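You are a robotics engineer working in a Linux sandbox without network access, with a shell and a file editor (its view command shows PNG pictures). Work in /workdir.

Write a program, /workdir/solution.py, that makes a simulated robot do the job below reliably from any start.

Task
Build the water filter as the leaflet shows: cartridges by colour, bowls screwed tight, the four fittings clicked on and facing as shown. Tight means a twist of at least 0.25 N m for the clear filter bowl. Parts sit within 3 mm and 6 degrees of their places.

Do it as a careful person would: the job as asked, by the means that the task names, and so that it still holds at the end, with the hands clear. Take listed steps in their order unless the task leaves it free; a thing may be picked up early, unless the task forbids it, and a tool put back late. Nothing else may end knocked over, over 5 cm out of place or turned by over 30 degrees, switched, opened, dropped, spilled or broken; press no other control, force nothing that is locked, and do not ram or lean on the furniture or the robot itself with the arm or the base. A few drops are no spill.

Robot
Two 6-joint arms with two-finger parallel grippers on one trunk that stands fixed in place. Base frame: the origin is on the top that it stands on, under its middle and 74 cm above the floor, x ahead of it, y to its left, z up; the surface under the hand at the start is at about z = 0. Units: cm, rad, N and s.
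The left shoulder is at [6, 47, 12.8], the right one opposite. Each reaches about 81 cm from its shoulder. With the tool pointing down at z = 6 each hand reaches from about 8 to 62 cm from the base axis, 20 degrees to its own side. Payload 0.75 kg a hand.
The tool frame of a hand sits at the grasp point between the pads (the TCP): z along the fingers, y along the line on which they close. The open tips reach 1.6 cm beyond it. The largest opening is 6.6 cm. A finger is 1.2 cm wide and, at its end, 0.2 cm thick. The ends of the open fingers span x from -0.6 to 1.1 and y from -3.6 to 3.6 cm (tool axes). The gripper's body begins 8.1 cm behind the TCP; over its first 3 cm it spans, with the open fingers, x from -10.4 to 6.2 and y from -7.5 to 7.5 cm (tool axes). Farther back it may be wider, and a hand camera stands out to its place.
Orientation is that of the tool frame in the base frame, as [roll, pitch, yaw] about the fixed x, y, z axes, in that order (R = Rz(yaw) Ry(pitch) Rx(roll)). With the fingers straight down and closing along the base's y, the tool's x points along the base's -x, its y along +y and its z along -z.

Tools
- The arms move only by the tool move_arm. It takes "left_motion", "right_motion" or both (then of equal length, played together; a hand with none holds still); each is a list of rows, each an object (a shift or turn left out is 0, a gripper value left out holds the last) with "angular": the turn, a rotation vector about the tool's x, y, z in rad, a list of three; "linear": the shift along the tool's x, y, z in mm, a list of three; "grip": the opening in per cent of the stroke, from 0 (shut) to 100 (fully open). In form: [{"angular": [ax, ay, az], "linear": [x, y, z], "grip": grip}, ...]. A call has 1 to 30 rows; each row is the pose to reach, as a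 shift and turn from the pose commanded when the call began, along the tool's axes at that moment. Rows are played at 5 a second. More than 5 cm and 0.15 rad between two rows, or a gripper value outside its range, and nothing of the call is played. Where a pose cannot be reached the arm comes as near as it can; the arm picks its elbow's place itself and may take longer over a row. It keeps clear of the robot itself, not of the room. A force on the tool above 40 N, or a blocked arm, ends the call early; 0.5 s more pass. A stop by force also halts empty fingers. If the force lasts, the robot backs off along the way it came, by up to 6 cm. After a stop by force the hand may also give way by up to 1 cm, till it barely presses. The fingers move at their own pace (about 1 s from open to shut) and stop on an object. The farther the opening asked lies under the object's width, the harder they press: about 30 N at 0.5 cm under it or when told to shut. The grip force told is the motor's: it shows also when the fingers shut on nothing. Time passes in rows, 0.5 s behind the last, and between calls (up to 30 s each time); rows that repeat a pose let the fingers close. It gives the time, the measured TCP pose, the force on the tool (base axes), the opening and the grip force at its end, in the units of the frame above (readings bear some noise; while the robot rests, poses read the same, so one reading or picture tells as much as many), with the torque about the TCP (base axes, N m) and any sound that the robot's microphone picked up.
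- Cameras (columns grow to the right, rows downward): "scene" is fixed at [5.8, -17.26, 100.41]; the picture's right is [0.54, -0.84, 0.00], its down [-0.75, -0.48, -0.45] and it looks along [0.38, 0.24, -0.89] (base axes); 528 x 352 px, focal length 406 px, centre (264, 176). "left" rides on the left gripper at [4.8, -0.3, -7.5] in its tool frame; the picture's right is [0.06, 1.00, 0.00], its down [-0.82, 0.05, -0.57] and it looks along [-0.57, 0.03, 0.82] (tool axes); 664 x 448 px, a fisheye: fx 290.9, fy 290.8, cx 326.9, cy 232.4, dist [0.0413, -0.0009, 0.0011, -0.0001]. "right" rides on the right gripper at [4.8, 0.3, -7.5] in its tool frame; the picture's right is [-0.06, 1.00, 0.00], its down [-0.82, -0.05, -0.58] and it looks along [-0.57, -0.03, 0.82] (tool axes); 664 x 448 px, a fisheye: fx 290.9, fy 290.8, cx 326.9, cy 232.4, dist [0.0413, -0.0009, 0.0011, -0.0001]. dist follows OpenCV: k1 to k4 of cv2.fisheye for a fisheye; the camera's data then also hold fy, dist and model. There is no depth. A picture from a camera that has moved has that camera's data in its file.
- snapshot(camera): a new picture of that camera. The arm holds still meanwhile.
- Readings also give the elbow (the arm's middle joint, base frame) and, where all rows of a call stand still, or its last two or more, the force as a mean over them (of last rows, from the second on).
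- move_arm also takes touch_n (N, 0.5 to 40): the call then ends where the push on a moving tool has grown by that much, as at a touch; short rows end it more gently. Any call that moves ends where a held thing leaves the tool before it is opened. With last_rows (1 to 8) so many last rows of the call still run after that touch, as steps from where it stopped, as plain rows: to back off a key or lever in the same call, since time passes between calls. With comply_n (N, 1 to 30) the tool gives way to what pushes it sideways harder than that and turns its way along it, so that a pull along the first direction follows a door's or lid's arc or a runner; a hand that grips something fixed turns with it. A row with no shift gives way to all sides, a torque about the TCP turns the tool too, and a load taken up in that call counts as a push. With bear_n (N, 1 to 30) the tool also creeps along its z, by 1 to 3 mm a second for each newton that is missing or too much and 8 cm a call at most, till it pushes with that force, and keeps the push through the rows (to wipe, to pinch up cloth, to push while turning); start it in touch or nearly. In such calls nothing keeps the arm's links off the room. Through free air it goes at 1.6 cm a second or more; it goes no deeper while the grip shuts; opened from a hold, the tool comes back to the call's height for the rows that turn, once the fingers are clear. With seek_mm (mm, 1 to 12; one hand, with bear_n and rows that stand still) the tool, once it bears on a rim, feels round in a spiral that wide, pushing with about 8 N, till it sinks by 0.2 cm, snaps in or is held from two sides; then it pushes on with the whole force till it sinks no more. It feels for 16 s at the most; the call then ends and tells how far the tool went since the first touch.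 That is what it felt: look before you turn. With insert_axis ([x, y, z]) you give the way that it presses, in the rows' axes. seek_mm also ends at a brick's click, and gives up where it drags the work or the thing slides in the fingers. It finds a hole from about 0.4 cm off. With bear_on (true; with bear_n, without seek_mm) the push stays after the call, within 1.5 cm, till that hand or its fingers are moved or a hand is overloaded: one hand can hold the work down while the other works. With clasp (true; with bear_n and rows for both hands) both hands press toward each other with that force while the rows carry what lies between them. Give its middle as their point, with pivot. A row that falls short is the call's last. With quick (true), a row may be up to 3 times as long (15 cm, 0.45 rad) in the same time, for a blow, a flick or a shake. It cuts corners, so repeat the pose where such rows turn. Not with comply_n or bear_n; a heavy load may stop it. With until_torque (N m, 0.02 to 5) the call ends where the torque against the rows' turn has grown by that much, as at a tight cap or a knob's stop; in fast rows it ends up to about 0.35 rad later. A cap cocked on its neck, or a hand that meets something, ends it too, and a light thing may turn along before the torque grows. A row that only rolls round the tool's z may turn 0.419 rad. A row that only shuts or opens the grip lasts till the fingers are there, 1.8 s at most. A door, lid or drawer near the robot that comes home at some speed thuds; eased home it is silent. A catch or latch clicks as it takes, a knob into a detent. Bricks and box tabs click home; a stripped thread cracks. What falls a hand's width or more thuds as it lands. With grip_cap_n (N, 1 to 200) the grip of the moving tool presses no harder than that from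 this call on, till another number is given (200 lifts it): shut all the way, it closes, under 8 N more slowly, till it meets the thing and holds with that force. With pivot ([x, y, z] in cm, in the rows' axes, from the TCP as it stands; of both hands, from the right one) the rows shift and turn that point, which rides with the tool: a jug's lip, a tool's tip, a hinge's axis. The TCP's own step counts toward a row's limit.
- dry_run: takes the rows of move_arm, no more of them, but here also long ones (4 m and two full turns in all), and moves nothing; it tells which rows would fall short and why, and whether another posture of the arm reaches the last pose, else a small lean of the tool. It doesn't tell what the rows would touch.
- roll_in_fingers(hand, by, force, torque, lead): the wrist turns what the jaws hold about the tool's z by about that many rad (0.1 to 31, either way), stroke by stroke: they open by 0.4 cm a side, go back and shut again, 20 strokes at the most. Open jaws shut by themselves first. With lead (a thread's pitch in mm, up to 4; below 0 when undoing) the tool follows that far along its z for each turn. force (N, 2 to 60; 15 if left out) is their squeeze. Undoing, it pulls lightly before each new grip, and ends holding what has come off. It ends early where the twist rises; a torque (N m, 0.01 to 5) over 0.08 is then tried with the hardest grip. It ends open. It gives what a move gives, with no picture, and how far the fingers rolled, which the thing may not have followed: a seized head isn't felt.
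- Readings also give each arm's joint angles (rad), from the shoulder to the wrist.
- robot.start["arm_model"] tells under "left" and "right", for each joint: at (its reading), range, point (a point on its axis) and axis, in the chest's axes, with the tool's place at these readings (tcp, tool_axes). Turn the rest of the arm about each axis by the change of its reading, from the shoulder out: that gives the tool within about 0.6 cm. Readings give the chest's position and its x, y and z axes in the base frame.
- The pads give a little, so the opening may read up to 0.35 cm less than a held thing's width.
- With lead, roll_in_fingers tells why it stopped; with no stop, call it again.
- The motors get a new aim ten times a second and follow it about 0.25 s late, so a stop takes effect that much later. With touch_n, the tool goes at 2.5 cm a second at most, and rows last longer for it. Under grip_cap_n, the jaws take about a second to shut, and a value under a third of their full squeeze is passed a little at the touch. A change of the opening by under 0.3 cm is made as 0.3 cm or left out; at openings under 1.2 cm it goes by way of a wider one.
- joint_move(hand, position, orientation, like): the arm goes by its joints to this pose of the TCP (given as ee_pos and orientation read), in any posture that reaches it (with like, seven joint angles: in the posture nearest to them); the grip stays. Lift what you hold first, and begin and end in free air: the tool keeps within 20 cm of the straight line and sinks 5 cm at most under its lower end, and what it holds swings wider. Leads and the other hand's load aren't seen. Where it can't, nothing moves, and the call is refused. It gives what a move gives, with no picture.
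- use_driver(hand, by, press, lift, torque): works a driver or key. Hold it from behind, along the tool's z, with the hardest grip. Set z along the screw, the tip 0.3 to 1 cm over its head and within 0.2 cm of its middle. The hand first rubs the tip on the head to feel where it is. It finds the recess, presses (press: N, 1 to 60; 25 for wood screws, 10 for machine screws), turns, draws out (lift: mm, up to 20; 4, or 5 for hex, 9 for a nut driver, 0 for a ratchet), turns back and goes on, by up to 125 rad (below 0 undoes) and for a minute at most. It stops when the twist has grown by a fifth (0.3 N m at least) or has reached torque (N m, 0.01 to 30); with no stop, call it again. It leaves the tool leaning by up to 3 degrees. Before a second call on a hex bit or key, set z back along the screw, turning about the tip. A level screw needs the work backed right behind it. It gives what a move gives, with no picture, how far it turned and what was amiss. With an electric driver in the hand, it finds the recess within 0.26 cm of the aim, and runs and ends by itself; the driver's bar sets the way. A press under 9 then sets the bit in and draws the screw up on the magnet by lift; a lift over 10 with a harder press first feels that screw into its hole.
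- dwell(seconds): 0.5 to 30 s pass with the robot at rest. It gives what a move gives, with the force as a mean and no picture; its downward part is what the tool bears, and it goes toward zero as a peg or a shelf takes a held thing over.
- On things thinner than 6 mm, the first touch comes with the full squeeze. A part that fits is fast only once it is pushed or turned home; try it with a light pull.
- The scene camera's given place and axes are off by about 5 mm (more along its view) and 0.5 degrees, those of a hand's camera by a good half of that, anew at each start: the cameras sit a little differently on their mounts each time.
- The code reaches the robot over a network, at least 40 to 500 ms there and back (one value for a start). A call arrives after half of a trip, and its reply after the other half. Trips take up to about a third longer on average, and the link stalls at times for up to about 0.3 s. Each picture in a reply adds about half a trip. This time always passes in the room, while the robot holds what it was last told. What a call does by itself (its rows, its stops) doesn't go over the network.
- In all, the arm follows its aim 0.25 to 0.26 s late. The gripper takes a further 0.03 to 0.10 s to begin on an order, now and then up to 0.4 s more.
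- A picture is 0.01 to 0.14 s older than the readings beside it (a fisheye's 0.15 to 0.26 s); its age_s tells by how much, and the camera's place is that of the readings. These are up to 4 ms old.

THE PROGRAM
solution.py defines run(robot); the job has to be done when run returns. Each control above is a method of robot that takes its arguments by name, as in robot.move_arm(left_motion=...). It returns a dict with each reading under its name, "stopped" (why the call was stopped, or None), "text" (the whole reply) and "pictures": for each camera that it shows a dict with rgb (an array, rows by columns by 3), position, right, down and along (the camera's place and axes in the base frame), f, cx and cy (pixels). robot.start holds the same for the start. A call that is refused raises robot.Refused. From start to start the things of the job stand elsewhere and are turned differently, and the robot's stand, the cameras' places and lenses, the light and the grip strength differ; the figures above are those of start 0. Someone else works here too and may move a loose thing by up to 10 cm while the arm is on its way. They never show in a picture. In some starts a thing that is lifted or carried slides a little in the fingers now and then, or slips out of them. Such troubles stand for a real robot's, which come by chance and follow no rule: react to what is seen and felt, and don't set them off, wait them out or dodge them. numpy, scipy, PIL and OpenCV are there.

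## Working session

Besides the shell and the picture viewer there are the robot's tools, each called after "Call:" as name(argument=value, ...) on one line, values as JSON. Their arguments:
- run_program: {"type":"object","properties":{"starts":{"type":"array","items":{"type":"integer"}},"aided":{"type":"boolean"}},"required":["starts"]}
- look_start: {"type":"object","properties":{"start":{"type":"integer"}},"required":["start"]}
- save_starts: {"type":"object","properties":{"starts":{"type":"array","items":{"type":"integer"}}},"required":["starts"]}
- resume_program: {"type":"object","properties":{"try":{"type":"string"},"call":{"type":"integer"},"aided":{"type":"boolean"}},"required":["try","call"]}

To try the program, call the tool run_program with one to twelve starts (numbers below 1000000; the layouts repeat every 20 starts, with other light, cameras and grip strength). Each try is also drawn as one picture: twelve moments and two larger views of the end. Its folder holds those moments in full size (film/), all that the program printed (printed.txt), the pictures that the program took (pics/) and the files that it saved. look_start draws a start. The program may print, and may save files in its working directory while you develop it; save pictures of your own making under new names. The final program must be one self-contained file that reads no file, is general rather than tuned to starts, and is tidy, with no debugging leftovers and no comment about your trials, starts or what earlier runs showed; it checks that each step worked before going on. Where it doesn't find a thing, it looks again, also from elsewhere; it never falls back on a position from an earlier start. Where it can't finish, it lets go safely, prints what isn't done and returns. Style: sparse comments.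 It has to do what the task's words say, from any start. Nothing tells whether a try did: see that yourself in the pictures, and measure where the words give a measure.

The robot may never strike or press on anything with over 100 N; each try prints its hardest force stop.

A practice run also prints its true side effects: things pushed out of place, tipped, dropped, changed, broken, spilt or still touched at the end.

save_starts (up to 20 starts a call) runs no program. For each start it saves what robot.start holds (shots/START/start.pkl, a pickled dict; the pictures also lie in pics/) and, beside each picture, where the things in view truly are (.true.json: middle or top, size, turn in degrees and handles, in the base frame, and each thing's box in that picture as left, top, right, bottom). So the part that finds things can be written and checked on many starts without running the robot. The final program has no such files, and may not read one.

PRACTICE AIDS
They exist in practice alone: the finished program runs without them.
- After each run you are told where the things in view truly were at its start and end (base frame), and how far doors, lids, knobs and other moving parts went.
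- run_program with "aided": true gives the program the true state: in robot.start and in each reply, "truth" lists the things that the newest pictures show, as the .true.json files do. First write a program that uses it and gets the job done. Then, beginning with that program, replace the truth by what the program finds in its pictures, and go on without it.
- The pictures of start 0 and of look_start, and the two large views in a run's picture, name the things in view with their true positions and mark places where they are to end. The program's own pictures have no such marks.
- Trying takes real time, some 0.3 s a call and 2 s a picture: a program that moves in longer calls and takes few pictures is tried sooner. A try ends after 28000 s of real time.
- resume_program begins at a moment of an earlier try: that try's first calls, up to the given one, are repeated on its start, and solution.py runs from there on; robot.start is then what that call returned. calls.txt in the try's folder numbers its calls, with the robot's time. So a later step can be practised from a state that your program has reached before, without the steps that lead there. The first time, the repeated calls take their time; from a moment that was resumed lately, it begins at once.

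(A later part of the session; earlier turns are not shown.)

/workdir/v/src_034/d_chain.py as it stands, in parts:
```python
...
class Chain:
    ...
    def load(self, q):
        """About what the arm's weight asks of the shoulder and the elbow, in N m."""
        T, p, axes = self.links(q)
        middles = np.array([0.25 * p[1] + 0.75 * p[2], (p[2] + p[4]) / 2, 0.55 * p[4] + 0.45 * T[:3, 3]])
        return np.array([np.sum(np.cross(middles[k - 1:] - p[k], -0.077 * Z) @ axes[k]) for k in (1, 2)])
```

```bash
cd /workdir && cat dev/xl.py dev/harness.py dev/plans.py dev/x_drop.py dev/show.py | cut -c1-260; head -c 1500 /tmp/plans_old.txt
```

```text
def mine(word,T): return min(truths(word),key=lambda t:norm(np.array(t[1][:2])-T[:2,3]),default=None)
def nearest(job,kind): return min((t for t in job.things if t.kind is kind and t.seat is None),key=lambda t:norm(t.pose[:2,3]-job.base()[:2,3]))
def brief(a):
    if isinstance(a,Arm): return a.side
    if isinstance(a,Thing): return a.kind.name+brief(a.pose)
    if isinstance(a,Kind): return a.name
    if isinstance(a,Take): return f'<{a.cost:.1f} {a.arm.side} g{GRIPS.index(a.grip) if a.grip in GRIPS else ""} lean {180-tilt_of(a.on):.0f} side {heading_of(a.on):.0f} hand h{heading_of(a.hand):.0f} l{180-tilt_of(a.hand):.0f} goal {brief(a.goal)}>'
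    if isinstance(a,np.ndarray): return f'{a[:3,3]}t{tilt_of(a):.0f}h{heading_of(a):.0f}' if a.shape==(4,4) else str(a)
    if isinstance(a,(list,tuple)): return '('+' '.join(brief(x) for x in a[:6])+')'
    if isinstance(a,float): return f'{a:.2f}'
    return 'view' if isinstance(a,View) else 'fn' if callable(a) else str(a)
def traced(cls,name,loud=False):
    f=getattr(cls,name)
    def g(self,*a,**k):
        try: r=f(self,*a,**k)
        except Exception as e:
            if not getattr(e,'told',0): e.told=1; log(f'!! {SPY.n} {name}: {type(e).__name__} {e}')
            raise
        (say if loud else log)(f'{SPY.n} {name}',brief(a),'->',brief(r)); return r
    setattr(cls,name,g)
for _n in 'insert set_down push_home touch screw sweep stroke pick align release detour refind push_ring offset find_base calibrate travel free_hands advance'.split(): traced(Job,_n)
traced(Arm,'press'); traced(Arm,'settle')
_jfit=Job.fit
def jfit(self,kind,seat,*a):
    mark(self,f'{SPY.n:04d}'); log('=====',kind.name,seat[:3,3]); return _jfit(self,kind,seat,*a)
Job.fit=jfit
_watch=Job.watch
def watch(self,arm,*a,**k):
    try: return _watch(self,arm,*a,**k)
    finally:
        if arm.held:
            T=arm.hand()@arm.hold; log('   held',brief(T),'hold',arm.hold[:3,3],'lean',round(180-tilt_of(arm.hold),1),'truth',mine(arm.held.kind.name.split()[-1],T))
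Job.watch=watch
_review=Job.review
def review(self,arm,thing,seat):
    _review(self,arm,thing,seat); off=inv(self.base()@seat)@thing.pose
    log(f'{SPY.n} REVIEW',thing.kind.name,off[:3,3],f'tilt {tilt_of(off):.1f} yaw {heading_of(off):.1f}','truth',mine(thing.kind.name.split()[-1],thing.pose),'base',self.x[-3:]*[1,1,57.3],truths('base'))
Job.review=review
_place=Job.place
def place(self,thing,take,seat):
    log(f'{SPY.n} PLACE',brief(thing),brief(take)); return _place(self,thing,take,seat)
Job.place=place
import pickle, time, base64, zlib, traceback
np.set_printoptions(precision=2, suppress=True, linewidth=200)
class Spy:
    def __init__(s, robot, n=0):
        s.r, s.start, s.Refused, s.n, s.truth, s.out = robot, robot.start, robot.Refused, n, None, open('log.txt', 'w')
        s.clock = 0; s.snaps = 0
    def __getattr__(s, name):
        def f(**kw):
            t0 = time.time(); r = getattr(s.r, name)(**kw); s.n += 1; dt = f'[{time.time()-t0:.1f}s {r.get("clock", s.clock):.0f}]'
            s.clock = r.get('clock', s.clock)
            if r.get('truth'): s.truth = r['truth']
            opts = {k: v for k, v in kw.items() if 'motion' not in k and k not in ('like', 'position', 'orientation')}
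            side = kw.get('hand') or ('left' if 'left_motion' in kw else 'right')
            if name == 'snapshot': s.snaps += 1; log('  #', s.n, dt, 'snapshot', kw['camera'], s.snaps)
            else:
                extra = [l for l in r['text'].split('\n') if not l.startswith(('left_', 'right_', 'clock', 'chest', 'left joints', 'right joints'))]
                log('  #', s.n, dt, name, len(kw.get(side + '_motion', [])), opts or '', r.get(side + '_ee_pos'), 'F', r.get(side + '_wrist_force'), 'T', r.get(side + '_torque'), 'o', r.get(side + '_opening'), r.get(side + '_gripper_force'), r['stopped'] or ''
            return r
        return f
SPY = None
def log(*a):
    print(*a, file=SPY.out, flush=True)
def say(*a):
    log(*a); print(*a)
ALL = {k.name: k for k in KIT}
ARMF = ['q', 'aim', 'aim_known', 'bias', 'told_mount', 'mount', 'mount_share', 'width', 'hold', 'opening', 'looked_from', 'snapped', 'stopped', 'torque', 'force']
GRIPS = [g for k in KIT for g in k.grips]
def state(job):
    return dict(n=SPY.n, model={k: SPY.start[k] for k in ('arm_model', 'chest position', 'chest axes')}, x=job.x, doubt=job.doubt, stands=job.stands,
        things=[(t.kind.name, {k: v for k, v in vars(t).items() if k != 'kind'}) for t in job.things],
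        arms=[({k: getattr(a, k) for k in ARMF}, job.things.index(a.held) if a.held else None, GRIPS.index(a.grasp) if a.grasp else None) for a in job.arms])
def mark(job, tag):
    pickle.dump(state(job), open(f'ck_{tag}.pkl', 'wb')); log('CHECKPOINT', tag, SPY.n, 'clock', SPY.clock)
def restore(robot, s):
    job = Job.__new__(Job); job.robot = robot; job.things = []
    job.x, job.doubt, job.stands, job.landmarks = s['x'].copy(), s['doubt'].copy(), s['stands'], list(BASE.pieces)
    for name, d in s['things']:
        t = Thing(ALL[name], frame(), STANDING); vars(t).update(d); job.things.append(t)
        if t.seat is not None: job.fix(t, next(st[1] for st in STEPS if st[0] is t.kind and norm((st[1] - t.seat)[:3, 3]) < 1))
    job.arms = []
    for side, (d, h, g) in zip(('left', 'right'), s['arms']):
        a = Arm.__new__(Arm); vars(a).update(d); a.robot, a.side, a.sign = robot, side, 1 if side == 'left' else -1
        a.chain = Chain(s['model'], side); a.held = None if h is None else job.things[h]; a.grasp = None if g is None else GRIPS[g]
        a.x = job.x[job.share(side)]; job.arms.append(a)
    job.left, job.right = job.arms
    return job
RESUME = None
JOB = None
def begin(robot):
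    global SPY, JOB
    SPY = Spy(robot)
    if RESUME:
        s = pickle.loads(zlib.decompress(base64.b64decode(RESUME))); SPY.n = s['n']; SPY.start = {**robot.start, **s['model']}
        JOB = restore(SPY, s)
    else: JOB = Job(SPY)
    return JOB
_look = Arm.look
def look(self):
    v = _look(self); v.n = SPY.n; v.fits = []
    pickle.dump(dict(state=state(JOB), side=self.side, truth=SPY.truth, view={k: (x.astype(np.uint8) if k == 'rgb' else x) for k, x in vars(v).items() if k not in ('arm', 'fingers', 'slopes', 'fits', 'busy')}), open(f'view_{v.n:04d}.pkl', 'wb'))
    return v
Arm.look = look
_fit = Fit.__init__
def fit_init(self, view, pieces, *a, **k):
    _fit(self, view, pieces, *a, **k)
    name = next((kind.name for kind in [BASE, *KIT] if kind.pieces[0] is pieces[0]), 'fingers')
    if SPY: log('      fit', getattr(view, 'n', 0), name, f'{self.share:.2f} {self.count:.0f}', f'|x|={norm(self.x):.1f}', self.x if len(self.x) == 6 else '')
    if SPY and hasattr(view, 'fits') and len(self.good):
        view.fits.append((name, self.edges.pixels(self.place(self.x)), self.good)); pickle.dump(view.fits, open(f'fits_{view.n:04d}.pkl', 'wb'))
Fit.__init__ = fit_init
def truths(word=''):
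    T = SPY.truth or []
    T = T['things'] if isinstance(T, dict) else T
    return [(t['name'], t['centre'], t.get('yaw'), t.get('tilt')) for t in T if word in t['name']]
"""offline: the plans for the true layouts"""
import sys; sys.path.insert(0,'/workdir/dev')
from show import *
exec(open('/workdir/dev/xl.py').read().split('def traced')[0])
class R:
    def __init__(s,n): s.start=pickle.load(open(f'/workdir/shots/{n}/start.pkl','rb'))
def layout(n):
    job=Job(R(n)); T=json.load(open(glob.glob(f'/workdir/shots/{n}/pics/*scene*.true.json')[0])); T=T['things'] if isinstance(T,dict) else T
    b=next(t for t in T if 'base' in t['name']); job.x[-3:]=*b['centre'][:2],np.radians((b['yaw']+45)%90-45)
    L=[(RING,-13,y) for y in (18.5,26,33.5)]+[(PLUG,-4.5,y) for y in (18.5,26,33.5)]+[(CARTRIDGES[c],3.5,y) for c,y in (('green',18.5),('yellow',26),('dark',33.5))]
    L+=[(BOWL,3,-20),(BOWL,3,-30),(BOWL,-6,-33.5),(ELBOW,-13,8),(GAUGE,-13,-1),(LEVER,-11.75,-9.5),(SPOUT,-9,-21.5)]
    for k,x,y in L:
        P=job.base()@frame((x,y,0)); job.things.append(Thing(k,P@k.rest,STANDING)); job.stands=np.vstack([job.stands,posts_of(k.stand,P)])
    return job
def walk(job,thing,seat,out):
    for _ in range(4):
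        take=job.direct(thing,thing.pose,seat)
        det=(not take or thing.kind is BOWL and take.cost>7 and not thing.moved) and job.detour(thing,seat)
        if det: out.append('VIA'+brief(det)); thing.pose=job.base()@det.goal; thing.moved=True
        else: out.append(brief(take).split(' goal')[0]); return take
if __name__=='__main__':
  for n in map(int,sys.argv[1:]):
    job=layout(n); print('start',n,job.x[-3:])
    for kind,seat,place in STEPS:
        t0=time.time(); thing=nearest(job,kind); out=[]; walk(job,thing,seat,out); thing.pose=job.base()@seat
        if kind is BOWL: out.append(brief(job.sweep(thing,seat)))
        job.fix(thing,seat); print('  ',kind.name[-9:],place[-1],*out,f'{time.time()-t0:.1f}s')
# PLAN: start -> [(step, what)], what = ('drop', share of the way, height of its lowest point) | ('off', dx, dy) | ('twist',) | None
_run=run; TODO=[None]
_travel=Job.travel
def travel(self,arm,goal):
    w=TODO[0]
    if arm.held and w and w[0]=='drop':
        TODO[0]=None; self.climb(arm,w[2]); s=arm.hand()
        if w[1]: arm.move(self.over(arm,twist(gap(s,goal)*w[1]*[1,1,0,1,1,1],s[:3,3])@s,w[2]))
        t=arm.let_go(); arm.grip(arm.opening+1.0); arm.grip(0); log('DROPPED',t.kind.name,brief(t.pose)); raise Trouble('test drop of '+t.kind.name)
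    return _travel(self,arm,goal)
Job.travel=travel
_align=Job.align
def align(self,arm,goal,h,within):
    w=TODO[0]
    if w and w[0]=='off': TODO[0]=None; goal=frame((w[1],w[2],0))@goal
    return _align(self,arm,goal,h,within)
Job.align=align
_rev=Job.review
def rev(self,arm,thing,seat):
    w=TODO[0]
    if w and w[0]=='twist' and self.strokes:
        TODO[0]=None; log('TWIST before',(SPY.snapshot(camera=arm.side) and 0),mine('bowl',arm.hand()))
        arm.grip(0)
        for k in range(12):
            start, axis = arm.hand(), carry(self.base() @ seat, (0, 0, 0))
            if k==0: s0=start; arm.regain()
            aims,_,_=arm.course([twist(np.r_[0,0,0,0,0,np.radians(0.5*(k+1))],axis)@s0])
            arm.send(aims*3); SPY.snapshot(camera=arm.side); log('TWIST',k,round(heading_of(arm.hand())-heading_of(s0),2),arm.torque,mine('bowl',arm.hand()))
        arm.relax(); arm.grip(STROKE)
    return _rev(self,arm,thing,seat)
Job.review=rev; Job.strokes=0
_stroke=Job.stroke
def stroke(self,*a): self.strokes+=1; return _stroke(self,*a)
Job.stroke=stroke
_ref=Job.refind
def refind(self,thing,poses):
    try: _ref(self,thing,poses)
    finally: log(f'{SPY.n} REFOUND',not thing.lost,brief(thing),thing.middle(),'truth',mine(thing.kind.name.split()[-1],thing.pose))
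Job.refind=refind
_fit2=Job.fit
def run(robot):
    plan=PLAN[which(robot)]; STEPS[:]=[STEPS[k] for k,_ in plan]; whats=[w for _,w in plan]
    global ONLY; ONLY=list(KIT)
    def fit(self,kind,seat):
        TODO[0]=whats[[s[1] is seat for s in STEPS].index(True)]; return _fit2(self,kind,seat)
    Job.fit=fit
    _run(robot)
import sys; sys.path.insert(0,'/workdir/dev')
from vis import *
import os
exec(open('/workdir/dev/harness.py').read().split('_look = Arm.look')[0])
def rundir(r): return sorted(glob.glob(f'/workdir/runs/{int(r):03d}_*'))[0] if str(r).isdigit() else '/workdir/runs/'+r
def load(r,n):
    d=pickle.load(open(f'{rundir(r)}/view_{n:04d}.pkl','rb')); job=restore(None,d['state']); v=View.__new__(View); vars(v).update(d['view'])
    v.rgb=v.rgb.astype(np.float32); v.slopes={}; v.busy=busy(v.shade('chrome')); v.arm=getattr(job,d['side']); v.fingers=fingers(v.arm.opening); v.truth=d['truth']
    return job,v
def numbers(r): return [int(f[-8:-4]) for f in sorted(glob.glob(f'{rundir(r)}/view_*.pkl'))]
def picture(r,n,scale=1.0,crop=None,dots=True,gamma=0.8):
    d=pickle.load(open(f'{rundir(r)}/view_{n:04d}.pkl','rb')); im=(255*(d['view']['rgb']/255)**gamma).astype(np.uint8)
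    im=cv2.resize(im,None,fx=scale,fy=scale,interpolation=cv2.INTER_CUBIC if scale>1 else cv2.INTER_AREA); f=f'{rundir(r)}/fits_{n:04d}.pkl'
    if dots and os.path.exists(f):
        for name,uv,good in pickle.load(open(f,'rb')):
            for u,g in zip(uv,good): cv2.circle(im,tuple(np.round(((u+.5)*scale-.5)*8).astype(int)),6,(0,255,0) if g else (255,0,255),-1,cv2.LINE_AA,3)
    im=im[::-1,::-1]
    if crop: im=im[int(crop[1]*scale):int(crop[3]*scale),int(crop[0]*scale):int(crop[2]*scale)]
    im=np.ascontiguousarray(im); cv2.putText(im,str(n),(3,14),0,0.5,(255,255,0),1); return im
def draw(v,fits,scale=1.0,crop=None,text=''):
    im=cv2.resize((255*(v.rgb/255)**0.8).astype(np.uint8),None,fx=scale,fy=scale,interpolation=cv2.INTER_CUBIC if scale>1 else cv2.INTER_AREA)
    for f in fits:
        if len(f.good):
            for u,g in zip(f.edges.pixels(f.place(f.x)),f.good): cv2.circle(im,tuple(np.round(((u+.5)*scale-.5)*8).astype(int)),6,(0,255,0) if g else (255,0,255),-1,cv2.LINE_AA,3)
    im=im[::-1,::-1]
    if crop: im=im[int(crop[1]*scale):int(crop[3]*scale),int(crop[0]*scale):int(crop[2]*scale)]
    im=np.ascontiguousarray(im); cv2.putText(im,text,(3,14),0,0.45,(255,255,0),1); return im
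if __name__=='__main__':
    import argparse
    p=argparse.ArgumentParser(); p.add_argument('run'); p.add_argument('n',nargs='*',type=int); p.add_argument('-s',type=float,default=0.8); p.add_argument('-c',type=int,default=3); p.add_argument('--crop',type=int,nargs=4); p.add_argument('-p',action='store_t
    a=p.parse_args(); N=numbers(a.run)
    ns=[n if n in N else min(N,key=lambda m:abs(m-n)) for n in a.n] or N
    mont([picture(a.run,n,a.s,a.crop,not a.p) for n in ns],f'/workdir/v/{a.o}.png',cols=min(a.c,len(ns)))
start 0 [40.4  -2.5   0.02]
   seal ring 3 <5.8 left g0 lean 45 side 10 hand h-49 l45 0.3s
   seal ring 2 <2.8 left g0 lean 25 side -0 hand h-29 l25 0.3s
   seal ring 1 <0.3 left g0 lean 5 side -0 hand h1 l5 0.3s
   cartridge 3 <6.3 left g4 lean 50 side -0 hand h-59 l50 0.2s
   cartridge 2 <3.7 left g8 lean 35 side -0 hand h-39 l35 0.3s
   cartridge 1 <1.6 left g3 lean 15 side -0 hand h-19 l15 0.3s
   end plug 3 <6.3 left g1 lean 50 side -0 hand h-59 l50 0.3s
   end plug 2 <3.8 left g1 lean 35 side -0 hand h-39 l35 0.3s
   end plug 1 <1.9 left g1 lean 20 side -0 hand h-19 l20 0.3s
   bowl 1 VIA<2.0 right g7 lean 20 side -0 hand h21 l20 goal [-10.5   4.    0. ]t0h20> <3.0 left g7 lean 30 side -20 hand h-19 l30 (left 10 25 -105) 31.8s
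   bowl 2 <4.3 right g7 lean 30 side -0 hand h51 l30 (right 20 105 0) 0.5s
   bowl 3 <2.0 right g7 lean 20 side -0 hand h21 l20 (right 0 65 -65) 0.7s
   gauge n <2.4 left g9 lean 20 side -0 hand h1 l20 0.3s
   let elbow n <0.4 left g11 lean 5 side -0 hand h1 l5 0.4s
   lever n <0.1 right g5 lean 5 side -0 hand h1 l5 0.1s
   spout n <9.6 right g12 lean 5 side 180 hand h-179 l5 0.0s
start 1 [34.7  -2.5  -0.05]
   seal ring 3 <4.5 left g0 lean 40 side 10 hand h-43 l40 0.3s
   seal ring 2 <2.2 left g0 lean 15 side 10 hand h-13 l15 0.3s
   seal ring 1 <1.3 left g0 lean 0 side 0 hand h-3 l0 0.4s
   cartridge 3 <5.1 left g4 lean 45 side 0 hand h-53 l45 0.3s
   cartridge 2 <2.9 left g8 lean 25 side 0 hand h-43 l25 0.3s
   cartridge 1 <0.6 left g3 lean 5 s
```

```bash
cd /workdir && python3 - <<'E'
import pickle,numpy as np,glob
s=pickle.load(open(sorted(glob.glob('shots/*/start.pkl'))[0],'rb'))
np.set_printoptions(precision=3,suppress=True)
for side in ('left','right'):
    m=s['arm_model'][side]
    for k in m: print(side,k,np.array(m[k]).round(3).tolist())
for f in sorted(glob.glob('shots/*/start.pkl'))[:20]:
    s=pickle.load(open(f,'rb')); print(np.round(s['pictures']['scene']['position'],1), s['chest position'],end=' | ')
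E
```

```text
left at [0.7, 0.095, 0.0, 1.441, -0.0, 1.617, 0.697]
left range [[-3.054, 3.054], [-1.815, 1.222], [0.0, 0.0], [0.035, 3.107], [-3.054, 3.054], [-1.833, 2.199], [-3.054, 3.054]]
left point [[6.0, 47.0, -4.8], [6.0, 47.0, 0.0], [6.0, 47.0, 0.0], [12.72, 41.35, 29.3], [28.01, 28.48, 30.0], [35.66, 22.05, 30.34], [35.57, 22.12, 19.87]]
left axis [[0.0, 0.0, -1.0], [0.644, 0.765, 0.0], [0.0, 0.0, 0.0], [0.644, 0.765, 0.0], [-0.765, 0.643, -0.035], [0.644, 0.765, 0.0], [0.008, -0.008, 1.0]]Traceback (most recent call last):
  File "<stdin>", line 6, in <module>
numpy._core._exceptions._UFuncOutputCastingError: Cannot cast ufunc 'multiply' output from dtype('float64') to dtype('bool') with casting rule 'same_kind'
```

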